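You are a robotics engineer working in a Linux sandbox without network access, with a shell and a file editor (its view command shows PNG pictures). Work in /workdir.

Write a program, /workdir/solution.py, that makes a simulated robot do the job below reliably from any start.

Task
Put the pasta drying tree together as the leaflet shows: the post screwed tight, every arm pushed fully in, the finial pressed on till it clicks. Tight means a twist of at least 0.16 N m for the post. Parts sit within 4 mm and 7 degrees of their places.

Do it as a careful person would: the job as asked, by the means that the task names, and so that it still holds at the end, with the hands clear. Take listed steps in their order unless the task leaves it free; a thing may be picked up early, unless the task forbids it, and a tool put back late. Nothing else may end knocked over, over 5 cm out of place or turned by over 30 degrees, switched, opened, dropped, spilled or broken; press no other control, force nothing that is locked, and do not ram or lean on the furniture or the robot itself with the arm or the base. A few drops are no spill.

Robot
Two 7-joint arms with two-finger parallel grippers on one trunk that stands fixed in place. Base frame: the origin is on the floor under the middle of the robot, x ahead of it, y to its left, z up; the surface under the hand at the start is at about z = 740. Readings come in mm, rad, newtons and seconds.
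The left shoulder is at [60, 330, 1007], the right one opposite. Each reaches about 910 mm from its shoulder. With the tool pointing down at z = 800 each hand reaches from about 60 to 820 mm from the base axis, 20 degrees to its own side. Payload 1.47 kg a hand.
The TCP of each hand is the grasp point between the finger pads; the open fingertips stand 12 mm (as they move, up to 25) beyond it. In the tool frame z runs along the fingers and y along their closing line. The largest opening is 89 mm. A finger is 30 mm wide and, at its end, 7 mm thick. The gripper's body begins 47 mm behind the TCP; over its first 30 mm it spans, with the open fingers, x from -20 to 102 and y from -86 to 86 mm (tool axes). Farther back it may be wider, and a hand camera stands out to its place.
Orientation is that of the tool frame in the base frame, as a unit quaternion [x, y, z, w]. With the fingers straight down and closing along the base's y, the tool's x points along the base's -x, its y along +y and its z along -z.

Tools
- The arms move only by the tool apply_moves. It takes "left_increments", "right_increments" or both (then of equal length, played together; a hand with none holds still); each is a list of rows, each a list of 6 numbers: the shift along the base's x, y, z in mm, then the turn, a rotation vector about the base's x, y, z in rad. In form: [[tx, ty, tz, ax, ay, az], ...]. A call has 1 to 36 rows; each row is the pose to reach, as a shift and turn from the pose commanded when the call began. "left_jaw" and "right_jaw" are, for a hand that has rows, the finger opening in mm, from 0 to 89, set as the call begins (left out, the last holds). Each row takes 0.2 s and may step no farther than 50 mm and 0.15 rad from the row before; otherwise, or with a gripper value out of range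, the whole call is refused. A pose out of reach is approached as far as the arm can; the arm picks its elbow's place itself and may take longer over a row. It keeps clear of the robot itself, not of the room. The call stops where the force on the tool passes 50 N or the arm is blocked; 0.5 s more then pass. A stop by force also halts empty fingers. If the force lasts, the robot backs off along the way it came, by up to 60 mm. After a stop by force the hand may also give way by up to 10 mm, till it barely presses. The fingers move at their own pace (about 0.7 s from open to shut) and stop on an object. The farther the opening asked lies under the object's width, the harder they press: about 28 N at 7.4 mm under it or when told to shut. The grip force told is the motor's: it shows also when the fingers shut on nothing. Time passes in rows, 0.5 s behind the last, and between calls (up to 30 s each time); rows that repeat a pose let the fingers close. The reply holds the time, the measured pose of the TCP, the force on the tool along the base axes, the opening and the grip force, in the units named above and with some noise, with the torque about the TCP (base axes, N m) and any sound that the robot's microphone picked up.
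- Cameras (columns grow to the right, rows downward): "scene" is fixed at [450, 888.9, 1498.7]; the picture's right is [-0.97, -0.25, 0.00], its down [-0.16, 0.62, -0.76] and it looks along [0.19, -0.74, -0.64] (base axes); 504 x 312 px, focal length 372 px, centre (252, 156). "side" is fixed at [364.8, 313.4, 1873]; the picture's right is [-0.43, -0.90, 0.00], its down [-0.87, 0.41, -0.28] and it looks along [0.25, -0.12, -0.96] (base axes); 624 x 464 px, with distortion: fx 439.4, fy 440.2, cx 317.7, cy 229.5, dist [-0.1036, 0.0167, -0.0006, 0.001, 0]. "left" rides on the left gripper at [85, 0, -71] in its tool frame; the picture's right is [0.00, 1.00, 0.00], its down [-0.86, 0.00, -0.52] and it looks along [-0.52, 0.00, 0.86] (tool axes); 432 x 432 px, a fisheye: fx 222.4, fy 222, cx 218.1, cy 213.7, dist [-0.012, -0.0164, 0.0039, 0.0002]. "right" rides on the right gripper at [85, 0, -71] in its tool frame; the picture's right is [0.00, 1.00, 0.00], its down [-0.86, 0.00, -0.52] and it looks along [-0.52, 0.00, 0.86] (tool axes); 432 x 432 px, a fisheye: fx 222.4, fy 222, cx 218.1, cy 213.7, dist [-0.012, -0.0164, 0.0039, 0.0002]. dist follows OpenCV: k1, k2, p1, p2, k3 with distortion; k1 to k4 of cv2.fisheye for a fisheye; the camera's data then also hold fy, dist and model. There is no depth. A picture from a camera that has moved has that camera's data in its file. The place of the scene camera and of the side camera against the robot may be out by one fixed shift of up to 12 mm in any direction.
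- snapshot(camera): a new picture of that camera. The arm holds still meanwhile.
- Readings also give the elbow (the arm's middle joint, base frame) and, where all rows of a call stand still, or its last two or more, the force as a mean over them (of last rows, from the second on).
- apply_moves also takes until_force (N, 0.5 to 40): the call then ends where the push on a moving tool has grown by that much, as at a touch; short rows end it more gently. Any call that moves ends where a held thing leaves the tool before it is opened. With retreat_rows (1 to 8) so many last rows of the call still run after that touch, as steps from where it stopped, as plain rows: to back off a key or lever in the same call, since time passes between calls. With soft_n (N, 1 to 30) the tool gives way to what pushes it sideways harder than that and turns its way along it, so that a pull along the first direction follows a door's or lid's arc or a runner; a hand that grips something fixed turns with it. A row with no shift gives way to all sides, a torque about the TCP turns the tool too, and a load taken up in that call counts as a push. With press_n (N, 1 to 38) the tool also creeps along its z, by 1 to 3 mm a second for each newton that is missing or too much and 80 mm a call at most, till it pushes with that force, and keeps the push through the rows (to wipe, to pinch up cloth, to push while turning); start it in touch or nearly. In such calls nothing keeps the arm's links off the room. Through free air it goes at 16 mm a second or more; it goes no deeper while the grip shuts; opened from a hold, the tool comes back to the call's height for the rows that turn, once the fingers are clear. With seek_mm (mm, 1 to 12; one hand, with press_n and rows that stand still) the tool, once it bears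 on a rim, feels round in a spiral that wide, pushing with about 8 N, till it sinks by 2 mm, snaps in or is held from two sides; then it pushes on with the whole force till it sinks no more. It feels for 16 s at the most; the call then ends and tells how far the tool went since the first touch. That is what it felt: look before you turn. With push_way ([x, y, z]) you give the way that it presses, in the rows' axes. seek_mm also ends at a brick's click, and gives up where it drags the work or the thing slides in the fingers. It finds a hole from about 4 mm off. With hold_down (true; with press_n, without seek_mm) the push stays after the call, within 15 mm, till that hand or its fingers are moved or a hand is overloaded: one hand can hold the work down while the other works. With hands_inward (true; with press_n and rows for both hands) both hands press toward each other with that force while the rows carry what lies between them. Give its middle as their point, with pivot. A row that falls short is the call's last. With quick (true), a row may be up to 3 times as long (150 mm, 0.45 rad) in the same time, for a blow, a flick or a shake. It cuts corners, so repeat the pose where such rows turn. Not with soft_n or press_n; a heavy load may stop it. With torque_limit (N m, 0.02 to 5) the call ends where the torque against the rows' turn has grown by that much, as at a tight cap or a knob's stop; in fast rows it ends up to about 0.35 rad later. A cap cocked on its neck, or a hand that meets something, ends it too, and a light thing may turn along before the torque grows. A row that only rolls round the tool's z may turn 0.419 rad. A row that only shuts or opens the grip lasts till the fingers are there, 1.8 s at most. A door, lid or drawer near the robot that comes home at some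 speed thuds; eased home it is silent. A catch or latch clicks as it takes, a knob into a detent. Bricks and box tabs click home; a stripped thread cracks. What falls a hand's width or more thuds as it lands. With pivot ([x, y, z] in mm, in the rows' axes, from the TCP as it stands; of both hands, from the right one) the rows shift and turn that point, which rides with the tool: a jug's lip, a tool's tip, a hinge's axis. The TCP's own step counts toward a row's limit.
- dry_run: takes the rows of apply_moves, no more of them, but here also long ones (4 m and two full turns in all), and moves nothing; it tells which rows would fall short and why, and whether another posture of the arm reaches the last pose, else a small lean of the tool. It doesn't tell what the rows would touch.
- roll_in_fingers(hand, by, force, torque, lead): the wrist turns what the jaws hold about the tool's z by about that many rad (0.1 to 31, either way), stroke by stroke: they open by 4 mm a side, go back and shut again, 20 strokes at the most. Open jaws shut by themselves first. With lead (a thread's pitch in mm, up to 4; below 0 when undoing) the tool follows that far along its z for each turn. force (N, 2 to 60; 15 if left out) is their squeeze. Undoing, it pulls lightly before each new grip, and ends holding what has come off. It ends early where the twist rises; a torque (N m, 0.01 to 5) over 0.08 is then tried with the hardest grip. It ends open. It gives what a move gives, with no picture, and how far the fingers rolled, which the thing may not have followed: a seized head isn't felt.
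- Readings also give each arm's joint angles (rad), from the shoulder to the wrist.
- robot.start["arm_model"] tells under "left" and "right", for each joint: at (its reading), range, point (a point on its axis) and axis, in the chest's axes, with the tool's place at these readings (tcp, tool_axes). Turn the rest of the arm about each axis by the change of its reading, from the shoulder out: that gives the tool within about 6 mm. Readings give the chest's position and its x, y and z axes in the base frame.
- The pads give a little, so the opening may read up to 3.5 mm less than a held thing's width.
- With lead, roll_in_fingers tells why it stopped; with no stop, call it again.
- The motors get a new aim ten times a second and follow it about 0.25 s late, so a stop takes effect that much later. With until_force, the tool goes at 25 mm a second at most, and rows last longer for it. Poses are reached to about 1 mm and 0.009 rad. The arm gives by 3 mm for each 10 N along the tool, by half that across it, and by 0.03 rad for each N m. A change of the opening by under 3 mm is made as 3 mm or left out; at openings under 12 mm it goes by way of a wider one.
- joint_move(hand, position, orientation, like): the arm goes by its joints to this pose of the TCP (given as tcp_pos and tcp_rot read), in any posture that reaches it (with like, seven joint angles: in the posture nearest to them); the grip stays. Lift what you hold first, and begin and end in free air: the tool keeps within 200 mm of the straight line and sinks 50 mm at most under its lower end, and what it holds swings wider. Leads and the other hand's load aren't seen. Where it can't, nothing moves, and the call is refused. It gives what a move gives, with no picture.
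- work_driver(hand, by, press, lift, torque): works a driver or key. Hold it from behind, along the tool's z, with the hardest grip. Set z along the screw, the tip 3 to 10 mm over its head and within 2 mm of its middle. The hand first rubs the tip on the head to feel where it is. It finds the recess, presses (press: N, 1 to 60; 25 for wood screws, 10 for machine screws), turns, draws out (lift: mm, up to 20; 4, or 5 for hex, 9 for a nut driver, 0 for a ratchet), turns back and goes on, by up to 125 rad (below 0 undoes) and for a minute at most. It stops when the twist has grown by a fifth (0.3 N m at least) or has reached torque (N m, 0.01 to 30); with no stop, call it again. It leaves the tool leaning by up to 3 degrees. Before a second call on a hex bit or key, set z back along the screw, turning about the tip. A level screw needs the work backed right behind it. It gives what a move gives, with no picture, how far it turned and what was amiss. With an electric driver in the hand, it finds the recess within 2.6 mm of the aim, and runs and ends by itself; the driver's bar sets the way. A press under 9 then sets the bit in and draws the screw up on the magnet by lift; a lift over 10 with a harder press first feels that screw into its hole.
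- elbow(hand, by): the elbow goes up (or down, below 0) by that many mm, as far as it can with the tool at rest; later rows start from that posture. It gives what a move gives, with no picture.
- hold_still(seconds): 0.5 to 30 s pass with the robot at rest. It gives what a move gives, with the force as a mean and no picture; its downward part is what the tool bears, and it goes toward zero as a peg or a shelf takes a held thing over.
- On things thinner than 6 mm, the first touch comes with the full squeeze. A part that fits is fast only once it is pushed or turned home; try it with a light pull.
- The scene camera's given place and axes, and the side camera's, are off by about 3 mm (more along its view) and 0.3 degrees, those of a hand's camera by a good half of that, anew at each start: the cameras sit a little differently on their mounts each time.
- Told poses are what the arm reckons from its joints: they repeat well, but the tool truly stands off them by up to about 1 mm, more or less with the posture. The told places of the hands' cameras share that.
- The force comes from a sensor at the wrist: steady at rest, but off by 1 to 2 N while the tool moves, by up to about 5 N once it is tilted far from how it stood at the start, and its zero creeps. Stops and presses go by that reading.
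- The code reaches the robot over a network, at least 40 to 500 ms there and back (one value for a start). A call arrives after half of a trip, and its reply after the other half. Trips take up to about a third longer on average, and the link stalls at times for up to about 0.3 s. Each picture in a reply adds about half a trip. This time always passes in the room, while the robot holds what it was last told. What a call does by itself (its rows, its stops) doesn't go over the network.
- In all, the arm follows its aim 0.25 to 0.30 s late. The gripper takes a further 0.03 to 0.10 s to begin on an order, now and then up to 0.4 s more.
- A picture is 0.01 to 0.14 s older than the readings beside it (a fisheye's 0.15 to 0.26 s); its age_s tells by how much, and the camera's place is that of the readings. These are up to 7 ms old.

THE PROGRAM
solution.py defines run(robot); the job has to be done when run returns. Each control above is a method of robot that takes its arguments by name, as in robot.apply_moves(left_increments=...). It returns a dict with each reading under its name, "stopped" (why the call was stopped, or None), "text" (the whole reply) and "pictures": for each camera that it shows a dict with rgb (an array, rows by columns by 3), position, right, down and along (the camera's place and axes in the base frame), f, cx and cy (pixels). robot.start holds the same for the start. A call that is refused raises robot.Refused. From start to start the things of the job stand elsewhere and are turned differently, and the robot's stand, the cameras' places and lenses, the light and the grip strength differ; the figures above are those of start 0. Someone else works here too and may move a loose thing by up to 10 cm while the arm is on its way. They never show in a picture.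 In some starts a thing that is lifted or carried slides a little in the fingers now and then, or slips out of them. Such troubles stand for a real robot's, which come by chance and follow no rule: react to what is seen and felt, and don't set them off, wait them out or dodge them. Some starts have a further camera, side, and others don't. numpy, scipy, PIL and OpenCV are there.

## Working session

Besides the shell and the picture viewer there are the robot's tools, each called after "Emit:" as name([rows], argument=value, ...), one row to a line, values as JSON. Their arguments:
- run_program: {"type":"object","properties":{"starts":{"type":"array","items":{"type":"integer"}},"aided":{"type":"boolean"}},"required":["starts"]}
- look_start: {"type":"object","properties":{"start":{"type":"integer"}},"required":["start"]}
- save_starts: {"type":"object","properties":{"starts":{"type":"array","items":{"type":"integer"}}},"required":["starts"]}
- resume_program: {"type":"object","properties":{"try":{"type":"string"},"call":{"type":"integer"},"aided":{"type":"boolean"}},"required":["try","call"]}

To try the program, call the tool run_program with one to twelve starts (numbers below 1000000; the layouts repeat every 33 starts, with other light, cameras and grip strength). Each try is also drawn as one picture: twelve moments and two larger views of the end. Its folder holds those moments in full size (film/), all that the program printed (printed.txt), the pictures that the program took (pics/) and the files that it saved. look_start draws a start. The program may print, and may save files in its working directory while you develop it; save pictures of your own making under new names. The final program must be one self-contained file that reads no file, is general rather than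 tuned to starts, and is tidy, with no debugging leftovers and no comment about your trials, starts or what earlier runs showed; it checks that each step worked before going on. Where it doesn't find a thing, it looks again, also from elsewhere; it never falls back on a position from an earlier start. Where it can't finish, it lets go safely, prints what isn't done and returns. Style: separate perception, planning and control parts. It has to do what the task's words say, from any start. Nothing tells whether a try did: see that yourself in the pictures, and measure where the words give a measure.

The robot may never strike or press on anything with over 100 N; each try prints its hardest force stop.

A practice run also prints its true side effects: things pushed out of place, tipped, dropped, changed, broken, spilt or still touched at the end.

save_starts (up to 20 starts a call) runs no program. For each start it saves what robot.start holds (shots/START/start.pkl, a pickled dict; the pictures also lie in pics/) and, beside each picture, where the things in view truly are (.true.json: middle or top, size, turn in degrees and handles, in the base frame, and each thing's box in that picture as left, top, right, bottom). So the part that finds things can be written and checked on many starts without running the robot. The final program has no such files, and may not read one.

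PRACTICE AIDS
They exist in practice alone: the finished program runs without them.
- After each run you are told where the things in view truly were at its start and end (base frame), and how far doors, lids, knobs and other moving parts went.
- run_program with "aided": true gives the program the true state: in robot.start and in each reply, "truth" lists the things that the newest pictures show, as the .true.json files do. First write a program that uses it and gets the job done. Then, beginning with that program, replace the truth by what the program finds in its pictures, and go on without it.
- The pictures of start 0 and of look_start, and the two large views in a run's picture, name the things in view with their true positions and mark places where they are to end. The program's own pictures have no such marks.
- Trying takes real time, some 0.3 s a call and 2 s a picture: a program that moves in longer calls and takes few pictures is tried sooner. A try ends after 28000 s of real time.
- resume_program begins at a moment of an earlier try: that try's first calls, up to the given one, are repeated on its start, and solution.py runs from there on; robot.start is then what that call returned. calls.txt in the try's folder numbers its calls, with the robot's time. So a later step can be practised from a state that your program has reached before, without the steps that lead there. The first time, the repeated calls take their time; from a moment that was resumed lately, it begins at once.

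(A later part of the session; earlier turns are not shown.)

```bash
cd /workdir && cat src/d_control.py; sed -n 1,330p src/e_task.py
```

```text
# =============================================================================
# Control
# =============================================================================

class Hand:
    """Moves one arm, and keeps track of what its gripper holds."""

    def __init__(self, robot, side, readings):
        self.robot, self.side, self.readings = robot, side, readings
        self.arm = Arm(robot.start, side)
        self.other = None
        self.mount_error = np.zeros(3)
        self.commanded = None       # rotation and position, while they are known
        self.width = None           # of what the jaws are shut on
        self.part = None            # that it carries
        self.in_hand = None         # that part's pose in the tool frame
        self.way_out = []           # tool poses that lead back to free air, the nearest last
        self.busy = False           # whether it works on the tree together with the other hand
        self.clicked = False
        rotation = pointing(0.0, CAMERA_TILT)
        position = np.array([390, 0.88 * self.arm.shoulder[1], TABLE + 510]) - rotation @ CAMERA_IN_TOOL
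        self.lookout = self.arm.postures(rotation[None], position[None])[0][0, 0]

    def reading(self, name):
        return np.array(self.readings[f"{self.side}_{name}"], float)

    position = property(lambda self: self.reading("tcp_pos"))
    rotation = property(lambda self: Rotation.from_quat(self.reading("tcp_rot")).as_matrix())
    joints = property(lambda self: self.reading("joint angles"))
    opening = property(lambda self: float(np.clip(self.reading("gripper_width"), 0, 89)))
    force = property(lambda self: self.reading("contact_force"))
    torque = property(lambda self: self.reading("ft_torque"))
    aim = property(lambda self: self.commanded or (self.rotation, self.position))
    stays = property(lambda self: self.busy or self.part is not None)
    parked = property(lambda self: np.abs(self.joints - self.lookout).max() < 0.25)
    held_pose = property(lambda self: self.in_hand.moved(self.rotation, self.position))

    def short_of(self, seat):
        """How far the held part still has to go along its axis to take this pose."""
        return (self.held_pose.foot - seat.foot) @ seat.axis

    def tool_balls(self):
        balls = hand_balls(self.opening)
        return np.vstack([balls, part_balls(self.part.shape, self.in_hand)]) if self.part else balls

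    def balls(self, joints=None):
        return self.arm.balls((self.joints if joints is None else joints)[None], self.tool_balls())[0]

    def call(self, control, **arguments):
        try:
            reply = getattr(self.robot, control)(**arguments)
        except self.robot.Refused as refusal:
            raise Setback(f"the {self.side} arm refused: {refusal}") from refusal
        self.readings.update(reply)
        self.clicked |= any(sound in str(reply.get("heard")) for sound in ("snap", "click"))
        if self.part and self.opening < self.width - 4.5:
            part, self.part = self.part, None
            part.lose()
            raise Setback(f"the {part.shape.name} slipped out of the fingers")
        return reply

    def picture(self):
        return self.call("snapshot", camera=self.side)["pictures"][self.side]

    def run(self, rows, jaw=None, **options):
        """Play rows, which count from the commanded pose; returns why they were stopped, or None."""
        rows, before, self.commanded = np.asarray(rows, float), self.commanded, None
        if jaw is not None:
            options[f"{self.side}_jaw"] = float(jaw)
        stopped = self.call("apply_moves", **{f"{self.side}_increments": rows.tolist()}, **options)["stopped"]
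        if before and not stopped and length(before[1] + rows[-1, :3] - self.position) < 12:
            self.commanded = turn(rows[-1, 3:]) @ before[0], before[1] + rows[-1, :3]
        else:
            self.commanded = self.rotation, self.position
        return stopped

    def move(self, rotation, position, pace=0.7):
        """Go straight to a pose, starting and ending gently."""
        step = np.append(position - self.aim[1], turn_vector(rotation @ self.aim[0].T))
        count = int(np.clip(np.ceil(1.5 * max(length(step[:3]) / 48, length(step[3:]) / 0.145) / pace), 1, 35))
        share = np.append(np.arange(1, count + 1) / count, 1)
        stopped = self.run(np.outer(share ** 2 * (3 - 2 * share), step))
        if stopped or length(position - self.position) > 15:
            raise Setback(f"the {self.side} hand was held up ({stopped or 'out of reach'})")

    def advance(self, rotation, position):
        """Move, and remember the way back."""
        self.way_out.append(self.aim)
        self.move(rotation, position)

    def shift(self, vector):
        self.run([np.append(vector, np.zeros(3))])

    def feel(self, goal, force, *slow):
        """Go toward a position until a touch, slowly in these ranges of the way left; tells whether it touched."""
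        way = goal - self.aim[1]
        left = np.linspace(length(way), 0, 200)
        paces = np.full(len(left), 5.0)
        for low, high in slow:
            paces[(left >= low) & (left <= high)] = 1.0
        rows = np.cumsum(length(way) / len(left) / paces)
        count = int(np.clip(np.ceil(rows[-1]), 1, 35))
        shares = np.interp(np.linspace(0, rows[-1], count + 1)[1:], rows, np.linspace(0, 1, len(left)))
        return bool(self.run(np.outer(np.append(shares, 1), np.append(way, np.zeros(3))), until_force=force))

    def press(self, way, force, **options):
        if not self.run(np.zeros((5, 6)), press_n=force, push_way=list(map(float, way)), **options):
            self.commanded = None

    def roll(self, angle, step=0.4, **options):
        """Turn about the vertical through the TCP, with the tool pointing straight down."""
        count = int(np.clip(np.ceil(abs(angle) / step), 1, 35))
        rows = np.outer(np.append(np.arange(1, count + 1), count) * angle / count, np.append(np.zeros(3), UP))
        return self.run(rows, **options) if abs(angle) > 0.005 else None

    def roll_room(self, direction):
        """How far the wrist can still roll counterclockwise (1) or clockwise (-1), seen from above."""
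        wrist = self.joints[6]
        room = wrist - self.arm.low[6] if direction * self.arm.roll_sign > 0 else self.arm.high[6] - wrist
        return max(room - 0.12, 0.0)

    def set_jaw(self, opening):
        for _ in range(3):
            if abs(self.opening - opening) >= 4:
                self.run(np.zeros((1, 6)), opening)

    def grip(self, width, name):
        """Shut the jaws on a thing this wide."""
        self.width = width
        self.run(np.zeros((1, 6)), 0)
        for _ in range(3):
            if self.opening > width + 1.5:
                self.run(np.zeros((1, 6)), 0)
        if not width - 4 < self.opening < width + 2.5:
            raise Setback(f"the {self.side} hand did not get hold of the {name}")

    def release(self):
        width, self.width, self.part = self.width, None, None
        if width is not None:
            self.set_jaw(min(max(width, self.opening) + 18, 89))

    def withdraw(self):
        """Let go of anything that it does not carry, and go back to free air the way it came."""
        self.busy = False
        if not self.part:
            self.release()
        while self.way_out:
            self.move(*self.way_out.pop())

    def go_by_joints(self, joints):
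        rotation, position = (value[0] for value in self.arm.forward(joints[None])[:2])
        self.commanded = None
        reply = self.call("joint_move", hand=self.side, position=position.tolist(), like=joints.tolist(),
                          orientation=Rotation.from_matrix(rotation).as_quat().tolist())
        if reply["stopped"]:
            raise Setback(f"the {self.side} arm was held up ({reply['stopped']})")
        self.commanded = rotation, position


# =============================================================================
# The job
# =============================================================================

TIGHT, TIGHTENING = 0.22, 0.27      # N m: the least twist to accept, and the twist to go for
VIEWPOINTS = np.array([(600, 430, 1150), (600, -430, 1150), (650, 120, 1230), (650, -120, 1230),
                       (330, 60, 1230), (330, 500, 1100), (330, -500, 1100)], float)
GOLDEN_ANGLE = np.pi * (3 - np.sqrt(5))


class Job:
    """The leaflet's steps in their order: post, head, arms from low to high, finial."""

    def __init__(self, robot):
        readings = dict(robot.start)
        self.robot, self.world = robot, World()
        self.hands = left, right = [Hand(robot, side, readings) for side in SIDES]
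        left.other, right.other = right, left
        self.eyes = Eyes(robot, self.hands, self.world)
        self.planner = Planner(self.world)
        self.room_known = self.tight = self.clicked = self.checked = False
        self.to_turn = 0.0          # what the post still has to be turned, at the most
        self.proud = []             # fitted arms that stand out
        self.station = None

    # ---- the order of work --------------------------------------------------

    def steps_left(self):
        world = self.world
        arms = len(world.fitted_arms())
        steps = [("the post is not on the base", self.stand_post, world.post.state == "fitted"),
                 ("the post is not screwed tight", self.screw_post, self.tight),
                 ("the head is not on the post", self.fit_head, world.head.state == "fitted"),
                 ("an arm is not pushed fully in", self.push_arm, not self.proud),
                 (f"only {arms} of {len(world.arms)} arms are in", self.fit_arm, arms == len(world.arms)),
                 ("the arms have not been looked over", self.look_over, self.checked),
                 ("the finial is not on the head", self.fit_finial, world.finial.state == "fitted"),
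                 ("the finial has not clicked", self.press_finial, self.clicked)]
        return [(lack, step) for lack, step, done in steps if not done]

    def work(self):
        in_a_row = in_all = 0
        while self.steps_left() and in_a_row < 10 and in_all < 40:
            try:
                if in_a_row or not self.room_known:
                    self.take_stock(put_down=in_a_row % 2 == 0)
                self.steps_left()[0][1]()
                in_a_row = 0
            except Setback as setback:
                print(f"Setback: {setback}.")
                in_a_row, in_all = in_a_row + 1, in_all + 1

    def finish(self):
        """Leave nothing in the hands, take them away, and say how far the job got."""
        for action, _, hand in itertools.product((Hand.withdraw, self.put_down, self.park), range(2), self.hands):
            try:
                action(hand)
            except Setback as setback:
                print(f"While clearing up: {setback}.")
        lacks = [lack for lack, _ in self.steps_left()]
        print("Not done: " + "; ".join(lacks) + "." if lacks else "The tree is put together.")

    # ---- getting about and looking ------------------------------------------

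    def travel(self, hand, joints):
        hand.withdraw()
        if not hand.other.stays and joints is not hand.lookout:
            self.park(hand.other)
        route = self.planner.travel(hand, joints)
        if route is None:
            raise Setback(f"the {hand.side} arm has no clear way")
        for posture in route:
            hand.go_by_joints(posture)

    def park(self, hand):
        hand.withdraw()
        if not hand.parked:
            self.travel(hand, hand.lookout)

    def go_to(self, hand, path, what):
        """Bring a hand to where a path begins."""
        if path is None:
            raise Setback(f"the {hand.side} hand has no way to {what}")
        self.travel(hand, path.first)

    def way_over_tree(self, height, tilts=(0.0,)):
        """The hand that comes down best on the tree to this height, and its path."""
        self.require(self.world.base)
        for hand in self.hands:
            self.put_down(hand)
        ways = [(path.cost + 4 * tilt, hand, path) for hand in self.hands for tilt in tilts
                if (path := self.planner.way_from_above(hand, height, tilt=tilt))]
        if not ways:
            raise Setback("no hand gets over the tree")
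        return min(ways, key=lambda way: way[0])[1:]

    def come_over_tree(self, hand, path):
        """Go to where a path down on the tree begins and centre there; returns where it then ends."""
        world, planned = self.world, self.world.base.pose.foot
        self.travel(hand, path.first)
        hand.set_jaw(62)
        view = self.eyes.hand_view(hand)
        self.eyes.follow(view, world.base)
        if world.head.state == "fitted":
            self.eyes.measure_head(view, [3 * X, 3 * Y])
        positions = path.positions + world.base.pose.foot - planned
        hand.move(path.rotation, positions[STAGE])
        hand.way_out = [hand.aim]
        return positions[GOAL]

    def take_stock(self, put_down):
        """Take the empty hands back and see where everything is, from more places if need be."""
        world, self.station = self.world, None
        for hand in self.hands:
            hand.withdraw()
        for hand in sorted(self.hands, key=lambda hand: self.planner.travel(hand, hand.lookout) is None):
            if not hand.part:
                self.park(hand)
        if self.room_known:
            views = [self.eyes.hand_view(hand) for hand in self.hands]
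        else:
            views, self.room_known = self.eyes.learn_room(), True
        self.eyes.confirm(views)
        lost = [part for part in world.kit if part.pose is None]
        if not any(self.eyes.search(views) for views in itertools.chain([views], self.further_views())):
            for part in world.kit:
                part.astray |= part.pose is None
        if world.fitted_arms() and world.base.pose is not None:
            self.eyes.measure_arms(views)
        for part in lost:
            if part.astray and part.pose is not None and part is not world.base and part.state == "loose":
                self.inspect(part)
        for hand in self.hands if put_down else ():
            self.put_down(hand)

    def look_from(self, *spots):
        """Views down from these spots, by a hand that gets to all of them; none if there is no such hand."""
        for hand in sorted(self.hands, key=lambda hand: (hand.stays, length(hand.arm.shoulder - spots[0]))):
            if all(self.planner.way_to_view(hand, spot) for spot in spots):
                views = []
                for spot in spots:
                    self.go_to(hand, self.planner.way_to_view(hand, spot), "a viewpoint")
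                    views.append(self.eyes.hand_view(hand))
                return views
        return []

    def further_views(self):
        for camera in ("scene", "side"):
            if camera in self.robot.start["pictures"]:
                yield [self.eyes.fixed_view(camera)]
        yield from filter(None, map(self.look_from, VIEWPOINTS))

    def inspect(self, part):
        """Look from two sides at a part that has gone astray, for it may lie on something."""
        across = Y if part.pose.upright else unit(np.cross(UP, part.pose.axis))
        for height in (190, 280, 460):
            over = at_height(part.middle, TABLE + height)
            if views := self.look_from(over + 0.29 * height * across, over - 0.29 * height * across):
                return self.eyes.triangulate(views, part)

    @staticmethod
    def require(part):
        if part.pose is None:
            raise Setback(f"the {part.shape.name} cannot be found")

    # ---- handling parts -----------------------------------------------------

    def close_on(self, grasp, drag=None):
        """Come down on a loose part, measuring it on the way, and shut the jaws on it."""
        hand, part, hold, path = grasp.hand, grasp.part, grasp.hold, grasp.path
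        self.planner.tries[hand, part, hold] += 1
        self.travel(hand, path.first)
        hand.set_jaw(hold.opening)
        for place in (STAGE, HOVER) if length(path.positions[HOVER] - hand.position) > 35 else (HOVER,):
            if place == HOVER:
                hand.advance(path.rotation, path.positions[HOVER])
            self.eyes.follow(self.eyes.hand_view(hand), part)
            path = self.planner.way_to_take(hand, part, hold, drag, only=path.index)
            if path is None or length(turn_vector(path.rotation @ hand.rotation.T)) > 0.4:
                raise Setback(f"the {part.shape.name} has to be taken in another way")
        hand.move(path.rotation, path.positions[HOVER])
        hand.way_out.append(hand.aim)
        goal = path.positions[GOAL]
        if hand.feel(goal, 4, (0, 4)) and length(hand.position - goal) > 3:
            part.doubted = True
            raise Setback(f"the fingers touched something on their way to the {part.shape.name}")
        hand.grip(hold.width, part.shape.name)

    def take(self, grasp):
        hand, part = grasp.hand, grasp.part
        self.close_on(grasp)
        hand.in_hand = tip_first(part.shape, grasp.hold.centred(part.pose.seen_from(hand.rotation, hand.position)))
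        hand.part, part.state, part.astray = part, "held", False
        hand.way_out[1:] = [(hand.aim[0], hand.aim[1] + 18 * UP)]
        hand.withdraw()

    @staticmethod
    def leave(hand, pose, state, path):
        """Open the jaws and go away from a part that has been put in its place."""
        hand.part.pose, hand.part.state = pose, state
        hand.way_out = [(hand.aim[0], hand.position + spot - path.positions[GOAL])
                        for spot in path.positions[:GOAL:-1]]
        hand.release()
        hand.withdraw()

    def put_down(self, hand, keep_clear=None):
        """Put what the hand carries in a free place."""
        if hand.part:
            path, pose = self.planner.way_to_rest(hand, hand.part, hand.in_hand, keep_clear or self.tree_disc())
            self.go_to(hand, path, f"a free place for the {hand.part.shape.name}")
            hand.advance(path.rotation, path.positions[HOVER])
            hand.feel(path.positions[GOAL] - 6 * UP, 3, (0, 12))
            self.leave(hand, pose, "loose", path)

    def tree_disc(self):
        base = self.world.base.pose
        return [] if base is None else [at_height(base.foot, BASE.radius + 70)]

    def shift(self, parts, keep_clear):
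        """Move one of these loose parts out of these discs (x, y, radius), to where it can be taken for fitting."""
        planner, hands = self.planner, [hand for hand in self.hands if not hand.part]
        for part in parts:
            if grasp := planner.grasp(part, "shift", hands,
                                      lambda hand, in_hand: planner.way_to_rest(hand, part, in_hand, keep_clear)[0]):
                self.take(grasp)
                return self.put_down(grasp.hand, keep_clear)
        raise Setback(f"the {parts[0].shape.name} is out of reach")

    def fetch(self, part, onward):
        """Get a part into a hand, held so that onward(hand, in_hand) finds a way; returns the hand."""
        self.require(part)
        for hand in self.hands:
            if hand.part is part and onward(hand, hand.in_hand):
                return hand
            self.put_down(hand)
        grasp = self.planner.grasp(part, "fit", self.hands, onward)
        if grasp is None:
            self.shift([part], self.tree_disc())
            grasp = self.planner.grasp(part, "fit", self.hands, onward)
        if grasp is None:
            raise Setback(f"the {part.shape.name} cannot be brought to its place")
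        self.take(grasp)
        return grasp.hand

    def bring_over(self, part, height, depth):
        """Bring a part over a pin this long on the tree's axis; returns the hand and its path."""
        world = self.world

        def way(hand, in_hand):
            return self.planner.way_to_set(hand, part.shape, in_hand, Pose(world.on_axis(height), UP), depth)

        self.require(world.base)
        hand = self.fetch(part, way)
        path = way(hand, hand.in_hand)
        self.go_to(hand, path, "the top of the tree")
        self.eyes.follow(self.eyes.hand_view(hand), world.base)
        hand.move(*tool_pose(hand.in_hand, Pose(world.on_axis(hand.held_pose.foot[2]), UP), hand.aim[0][:, 1]))
        hand.way_out = [hand.aim]
        return hand, path

    def hover(self, hand, foot):
        """Hold the carried part upright with its foot here, and see how it sits; returns the view."""
        hand.move(*tool_pose(hand.in_hand, Pose(foot, UP), hand.aim[0][:, 1]))
        view = self.eyes.hand_view(hand)
        self.eyes.measure_held(hand, view)
        return view

    @staticmethod
    def push_in(hand, seat, depth, force):
        """Slide the held part along its axis into a seat this deep; returns how far short it stops."""
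        rotation, position = tool_pose(hand.in_hand, seat, hand.aim[0][:, 1])
        hand.move(rotation, position + max(hand.short_of(seat), depth + 4) * seat.axis)
        hand.feel(position - 8 * seat.axis, force, (0, 12), (depth + 4, depth + 13))
        return hand.short_of(seat)

    def stack(self, part, height, depth):
        """Lower a part over a pin this long on the tree's axis; returns the hand and its path."""
        world = self.world
        hand, path = self.bring_over(part, height, depth)
        for _ in range(3):
            self.eyes.follow(self.hover(hand, world.on_axis(height + depth + 28)), world.base)
            seat = Pose(world.on_axis(height), UP)
            if self.push_in(hand, seat, depth, 4) > depth / 2:
                hand.press(-UP, 8, seek_mm=6)
            if hand.short_of(seat) < -4.5:
                raise Setback(f"the {part.shape.name} has gone down beside its pin")
            if hand.short_of(seat) < depth / 2:
                world.place_tree(hand.held_pose.foot)
                return hand, path
            hand.shift(8 * UP)
        raise Setback(f"the {part.shape.name} does not go onto its pin")

    @staticmethod
    def touch_top(hand, goal):
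        """Feel down with shut fingers; returns how far over the goal they touch, or None."""
        hand.set_jaw(0)
        return hand.position[2] - goal[2] if hand.feel(goal - 5 * UP, 3, (0, 18)) else None

    # ---- the base and the post ----------------------------------------------

    def place_base(self):
        """Slide the base by its stud to where both hands reach over it."""
        world = self.world
        for _ in range(5):
            self.require(world.base)
            site, blockers, usable = plan_site(world, np.array([hand.arm.shoulder for hand in self.hands]))
            drag = site - world.base.pose.foot
            if not usable:
                raise Setback("there is no place for the base that both hands reach")
            if length(drag) < 1:
                return
            for hand in self.hands:
                self.put_down(hand)
            if blockers:
                track = np.linspace(world.base.pose.foot, site, 8)
                self.shift(blockers, [at_height(spot, BASE.radius + 50) for spot in track])
                continue
            grasp = self.planner.grasp(world.base, "shift", self.hands, drag=drag)
            if grasp is None:
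                raise Setback("the base is out of reach")
            hand = grasp.hand
            self.close_on(grasp, drag)
            start = hand.position
            try:
                hand.move(hand.aim[0], hand.aim[1] + site - world.base.pose.foot, pace=0.3)
            finally:
                moved = hand.position - start
                hand.way_out = [(rotation, position + moved) for rotation, position in hand.way_out[:1]]
                world.place_tree(world.base.pose.foot + moved)
            hand.withdraw()
```

```bash
cd /workdir && sed -n 331,700p src/e_task.py
```

```text
            self.eyes.follow(self.eyes.hand_view(hand), world.base)
        raise Setback("the base does not come to a good place")

    def stand_post(self):
        world = self.world
        self.place_base()
        hand, path = self.stack(world.post, BASE_TOP + THREAD_LENGTH, STUD_LENGTH - THREAD_LENGTH)
        self.leave(hand, Pose(world.on_axis(BASE_TOP + THREAD_LENGTH), UP), "fitted", path)
        self.to_turn = 2 * np.pi * (THREAD_TURNS + 0.3)

    def screw_post(self):
        """Run the post down its thread, then tighten it while the other hand holds the base down."""
        world = self.world
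        hand, path = self.way_over_tree(SHOULDER + 10)
        goal = self.come_over_tree(hand, path)
        try:
            if hand.feel(goal, 5):
                raise Setback("the fingers touched something on their way to the post")
            self.run_down(hand)
            world.place_tree(hand.position)
            self.tighten(hand)
        finally:
            hand.way_out = [(hand.aim[0], at_height(hand.position, path.positions[STAGE, 2]))]
        hand.withdraw()
        hand.way_out = [hand.aim]
        proud = self.touch_top(hand, world.on_axis(SHOULDER + TENON_LENGTH + fingertip(0)))
        hand.withdraw()
        if proud is None or proud > THREAD_LENGTH / 2:
            self.to_turn = 2 * np.pi * THREAD_TURNS
            raise Setback("the post is not down on the base")
        self.tight = True

    def grip_post(self, hand):
        try:
            hand.grip(2 * POST.radius, "post")
        except Setback:
            if hand.opening < 15:
                self.world.post.lose()
            raise

    def run_down(self, hand):
        """Turn the post in long strokes. The base is free and turns along once the post is down."""
        while self.to_turn > 0:
            hand.roll(hand.roll_room(1))
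            self.grip_post(hand)
            hand.shift(-UP)
            stroke = hand.roll_room(-1)
            if hand.roll(-stroke):
                raise Setback("the post does not turn")
            self.to_turn -= stroke
            hand.release()

    def tighten(self, hand):
        helper = hand.other
        away = heading_of(hand.position - helper.arm.shoulder)
        hand.roll(np.clip((away + 0.3 - heading_of(hand.rotation[:, 0])) % (2 * np.pi), 0.9, hand.roll_room(1)))
        hand.busy = True
        path = self.planner.way_to_brace(helper)
        helper.set_jaw(0)
        self.go_to(helper, path, "the rim of the base")
        helper.advance(path.rotation, path.positions[HOVER])
        if not helper.feel(path.positions[GOAL] - 8 * UP, 3, (0, 10)):
            raise Setback("the base is not felt under the fingers")
        helper.press(-UP, 15, hold_down=True)
        for _ in range(9):
            slack, start = hand.torque[2], hand.rotation
            self.grip_post(hand)
            hand.roll(-0.8, step=0.04, torque_limit=TIGHTENING)
            twist = abs(hand.torque[2] - slack)
            hand.release()
            if twist >= TIGHT:
                print(f"The post is tight, at {twist:.2f} N m.")
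                helper.withdraw()
                return
            hand.roll(turn_vector(start @ hand.rotation.T)[2])
        self.to_turn = 2 * np.pi * THREAD_TURNS
        raise Setback("the post does not get tight")

    # ---- the head and the arms ----------------------------------------------

    def fit_head(self):
        world = self.world
        hand, path = self.stack(world.head, SHOULDER, TENON_LENGTH)
        if abs(hand.held_pose.foot[2] - SHOULDER) > 3:
            hand.press(-UP, 12)
        if hand.held_pose.foot[2] - SHOULDER > 4:
            raise Setback("the head does not go all the way down")
        self.leave(hand, Pose(world.on_axis(SHOULDER), UP), "fitted", path)

    def fit_arm(self):
        """Fit an arm to the lowest empty hole, and look whether it is fully in."""
        world = self.world
        self.require(world.base)
        holes = sorted(set(range(len(world.arms))) - {arm.hole for arm in world.fitted_arms()})
        hand = self.fetch_arm(holes)
        arm, path = hand.part, self.face_hole(hand, hand.in_hand, holes[0])
        home = self.insert_arm(hand, holes[0])
        arm.hole = holes[0]
        self.proud.append(arm)
        self.leave(hand, world.arm_pose(arm.hole), "fitted", path)
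        world.turn_head(world.hole_heading)
        protrusion = self.eyes.protrusion([self.eyes.hand_view(hand)], arm)
        if protrusion is None:
            self.miss(arm)
        if home and protrusion < 2.5:
            self.proud.remove(arm)
        print(f"Arm {arm.hole + 1} is in its hole.")

    def miss(self, arm):
        self.proud = [other for other in self.proud if other is not arm]
        arm.lose()
        raise Setback("an arm has not stayed in its hole")

    def fetch_arm(self, holes):
        """Get an arm into a hand and settle which hand holds the head; returns the hand with the arm."""
        world, planner = self.world, self.planner
        for _ in range(4):
            for hand in self.hands:
                if hand.part:
                    self.station = planner.station(hand, hand.in_hand, holes)
                    if self.station:
                        return hand
                    self.put_down(hand)
            arms = [arm for arm in world.parts("loose") if arm.shape is DOWEL]
            if not arms:
                raise Setback("no further arm can be found")
            if station := self.station:
                hand = station.holder.other
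                own = [arm for arm in arms if arm.middle[1] * np.sign(hand.arm.shoulder[1]) > 0]
                if grasp := self.best_arm(own, hand, lambda *held: planner.way_to_hole(*held, holes[0], station)):
                    self.take(grasp)
                    return hand
                self.leave_station()
            grasps = [grasp for hand in self.hands if (grasp := self.best_arm(arms, hand))]
            for grasp in sorted(grasps, key=lambda grasp: grasp.cost):
                if planner.station(grasp.hand, tip_first(DOWEL, grasp.hold.in_hand()), holes):
                    self.take(grasp)
                    break
            else:
                self.shift(arms, self.tree_disc())
        raise Setback("no arm can be brought to the head")

    def best_arm(self, arms, hand, onward=None):
        grasps = [self.planner.grasp(arm, "fit", [hand], onward) for arm in arms]
        return min(filter(None, grasps), key=lambda grasp: grasp.cost, default=None)

    def leave_station(self):
        self.station = None
        for hand in self.hands:
            hand.withdraw()

    def face_hole(self, hand, in_hand, hole):
        """Bring the hand before the head, and have the other turn a hole toward it; returns the way in."""
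        world, station, holder = self.world, self.station, hand.other
        path = self.planner.way_to_hole(hand, in_hand, hole, station)
        self.go_to(hand, path, "the head")
        if not holder.busy:
            hand.busy = True
            self.come_over_tree(holder, station.holder_path)
            if holder.feel(world.on_axis(holder_height(world)), 4):
                raise Setback("the fingers touched something on their way to the head")
            holder.busy = True
        if world.hole_heading is None:
            self.find_holes(hand)
        self.turn_head(wrap(station.heading - world.hole_heading - HOLE_ANGLES[hole]))
        return path

    def find_holes(self, hand):
        """Look at the bare head from the side, turning it if its holes do not show well."""
        heading = self.station.heading
        hand.advance(hand.aim[0], hand.aim[1] - 110 * level(heading) + 25 * UP)
        for _ in range(4):
            view = self.eyes.hand_view(hand)
            self.eyes.measure_head(view, [2 * level(heading + np.pi / 2)])
            if self.eyes.measure_holes(view):
                return hand.withdraw()
            self.turn_head(1.2)
        raise Setback("the holes in the head cannot be made out")

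    def turn_head(self, angle):
        """Turn the head on its tenon. The holder ends as it began, and presses the tree onto the table."""
        world, holder = self.world, self.station.holder
        holder.release()
        self.eyes.measure_head(self.eyes.hand_view(holder), [2 * X, 2 * Y])
        holder.move(self.station.holder_path.rotation, world.on_axis(holder_height(world)))
        top = holder.way_out[0][1][2]
        try:
            run_up = np.sign(angle) * min(abs(angle), holder.roll_room(-np.sign(angle)))
            holder.roll(-run_up)
            holder.grip(2 * HEAD.radius, "head")
            start = holder.rotation
            holder.roll(angle, step=0.2)
            if world.hole_heading is not None:
                world.turn_head(world.hole_heading + heading_of(holder.rotation[:, 0]) - heading_of(start[:, 0]))
            if abs(angle - run_up) > 0.05:
                holder.release()
                holder.roll(run_up - angle)
                holder.grip(2 * HEAD.radius, "head")
        finally:
            holder.way_out = [(holder.aim[0], at_height(holder.position, top))]
        holder.shift(-2.5 * UP)

    def insert_arm(self, hand, hole):
        """Push the held arm into a hole; tells whether it went to the bottom.

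        If it meets the rim it has slid in the fingers: it is measured anew, then tried higher and lower.
        """
        world, eyes = self.world, self.eyes

        def stand_off(gap):
            seat = world.arm_pose(hole)
            return tool_pose(hand.in_hand, seat.shifted((HOLE_DEPTH + gap) * seat.axis), hand.aim[0][:, 1])

        hand.advance(*stand_off(45))
        for attempt, pitch in enumerate((0, 0, -0.024, 0.024, -0.048, 0.048, -0.072)):
            if attempt < 2:
                hand.move(*stand_off(12), pace=0.4)
                view = eyes.hand_view(hand)
                eyes.measure_head(view, [2 * np.cross(UP, world.arm_pose(hole).axis)])
                eyes.measure_held(hand, view, touched=attempt > 0)
                rise, measured = attempt * eyes.measure_hole(view, hole), hand.in_hand
            hand.in_hand = measured.turned(pitch * Y, ARM_GRIP)
            seat = world.arm_pose(hole).shifted(rise * UP)
            short = self.push_in(hand, seat, HOLE_DEPTH, 5)
            if 3 < short < HOLE_DEPTH - 6:
                hand.press(-seat.axis, 7)
                short = hand.short_of(seat)
            if short < 10:
                return -6.5 < short < 3
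            if short > HOLE_DEPTH - 6 and attempt == 0:
                hand.in_hand = hand.in_hand.shifted((HOLE_DEPTH - short) * hand.in_hand.axis)
            hand.way_out[1:] = [stand_off(12)]
        raise Setback("the arm does not go into its hole")

    def push_arm(self):
        """Push home an arm that stands out, with shut fingers on its end."""
        world, arm = self.world, self.proud[0]
        self.require(world.base)
        if not (self.station and self.planner.way_to_hole(self.station.holder.other, PUSHING, arm.hole, self.station)):
            self.leave_station()
            stations = [self.planner.station(hand, PUSHING, [arm.hole]) for hand in self.hands]
            self.station = min(filter(None, stations), key=lambda station: station.cost, default=None)
        if self.station is None:
            raise Setback("the arm that stands out cannot be reached")
        hand = self.station.holder.other
        hand.set_jaw(0)
        path = self.face_hole(hand, PUSHING, arm.hole)
        if self.eyes.protrusion([self.eyes.hand_view(hand)], arm) is None:
            self.miss(arm)
        rotation, position = tool_pose(PUSHING, world.arm_pose(arm.hole), path.rotation[:, 1])
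        outward, position = level(heading_of(arm.pose.axis)), position - ARM_DROOP * DOWEL.length * UP
        hand.advance(rotation, position + 30 * outward)
        touched = hand.feel(position - 6 * outward, 5, (0, 14))
        if touched and (hand.position - position) @ outward > 2:
            hand.press(-outward, 7)
        short = (hand.position - position) @ outward
        hand.withdraw()
        if not touched or short > 3:
            raise Setback("the arm does not go fully in")
        self.proud.remove(arm)

    def look_over(self):
        """See from above that every arm is still fully in."""
        world, eyes = self.world, self.eyes
        self.require(world.base)
        self.leave_station()
        for hand in self.hands:
            self.put_down(hand)
            hand.set_jaw(0)
        over = world.on_axis(HEAD_TOP + 200)
        views = self.look_from(over + 35 * Y, over - 35 * Y) or self.look_from(over - 80 * X)
        if not views:
            raise Setback("no hand gets over the tree to look at it")
        eyes.follow(views[0], world.base)
        eyes.measure_arms(views)
        for arm in world.fitted_arms():
            protrusion = eyes.protrusion(views, arm)
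            if protrusion is None:
                self.miss(arm)
            if protrusion > 1.8:
                self.proud.append(arm)
        self.checked = True

    # ---- the finial ---------------------------------------------------------

    def fit_finial(self):
        self.leave_station()
        for hand in self.hands:
            hand.clicked = False
        hand, path = self.bring_over(self.world.finial, HEAD_TOP, PEG_LENGTH)
        self.find_peg(hand)
        self.press_till_click(hand, (10, 14, 18))
        self.leave(hand, Pose(self.world.on_axis(HEAD_TOP), UP), "fitted", path)

    def find_peg(self, hand):
        """Set the finial on its peg. The fit is close, so it is tried at spots ever farther from the measured one."""
        world = self.world
        for spacing in (0.4, 0.5, 0.7):
            beside = world.on_axis(HEAD_TOP + PEG_LENGTH + 20) - 45 * level(heading_of(hand.rotation[:, 0]))
            self.eyes.measure_head(self.hover(hand, beside), [3 * X, 3 * Y], above=140)
            for index in range(20):
                spot = world.on_axis(HEAD_TOP) + spacing * np.sqrt(index) * level(GOLDEN_ANGLE * index)
                short = self.push_in(hand, Pose(spot, UP), PEG_LENGTH, 4)
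                if short < -5:
                    raise Setback("the peg is not felt under the finial")
                if short < PEG_LENGTH - 4:
                    return world.place_tree(spot)
            hand.shift(8 * UP)
        raise Setback("the finial does not go onto its peg")

    def press_till_click(self, hand, forces):
        for force in forces:
            if not hand.clicked:
                hand.press(-UP, force)
        if hand.clicked:
            print("The finial has clicked.")
            self.clicked, self.checked = True, False

    def press_finial(self):
        """Press on the ball with shut fingers, harder than the grip could."""
        finial = self.world.finial
        hand, path = self.way_over_tree(HEAD_TOP + FINIAL.length + fingertip(0), (0.0, 0.15, 0.3))
        proud = self.touch_top(hand, self.come_over_tree(hand, path))
        if proud is None:
            finial.lose()
        elif proud > PEG_LENGTH - 2:
            finial.state, finial.pose = "loose", finial.pose.shifted(proud * UP)
        if finial.state != "fitted":
            raise Setback("the finial is not on its peg")
        self.press_till_click(hand, (18, 25, 32, 38))
        hand.withdraw()
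        if not self.clicked:
            raise Setback("the finial does not click")


def run(robot):
    job = Job(robot)
    try:
        job.work()
    finally:
        job.finish()
```

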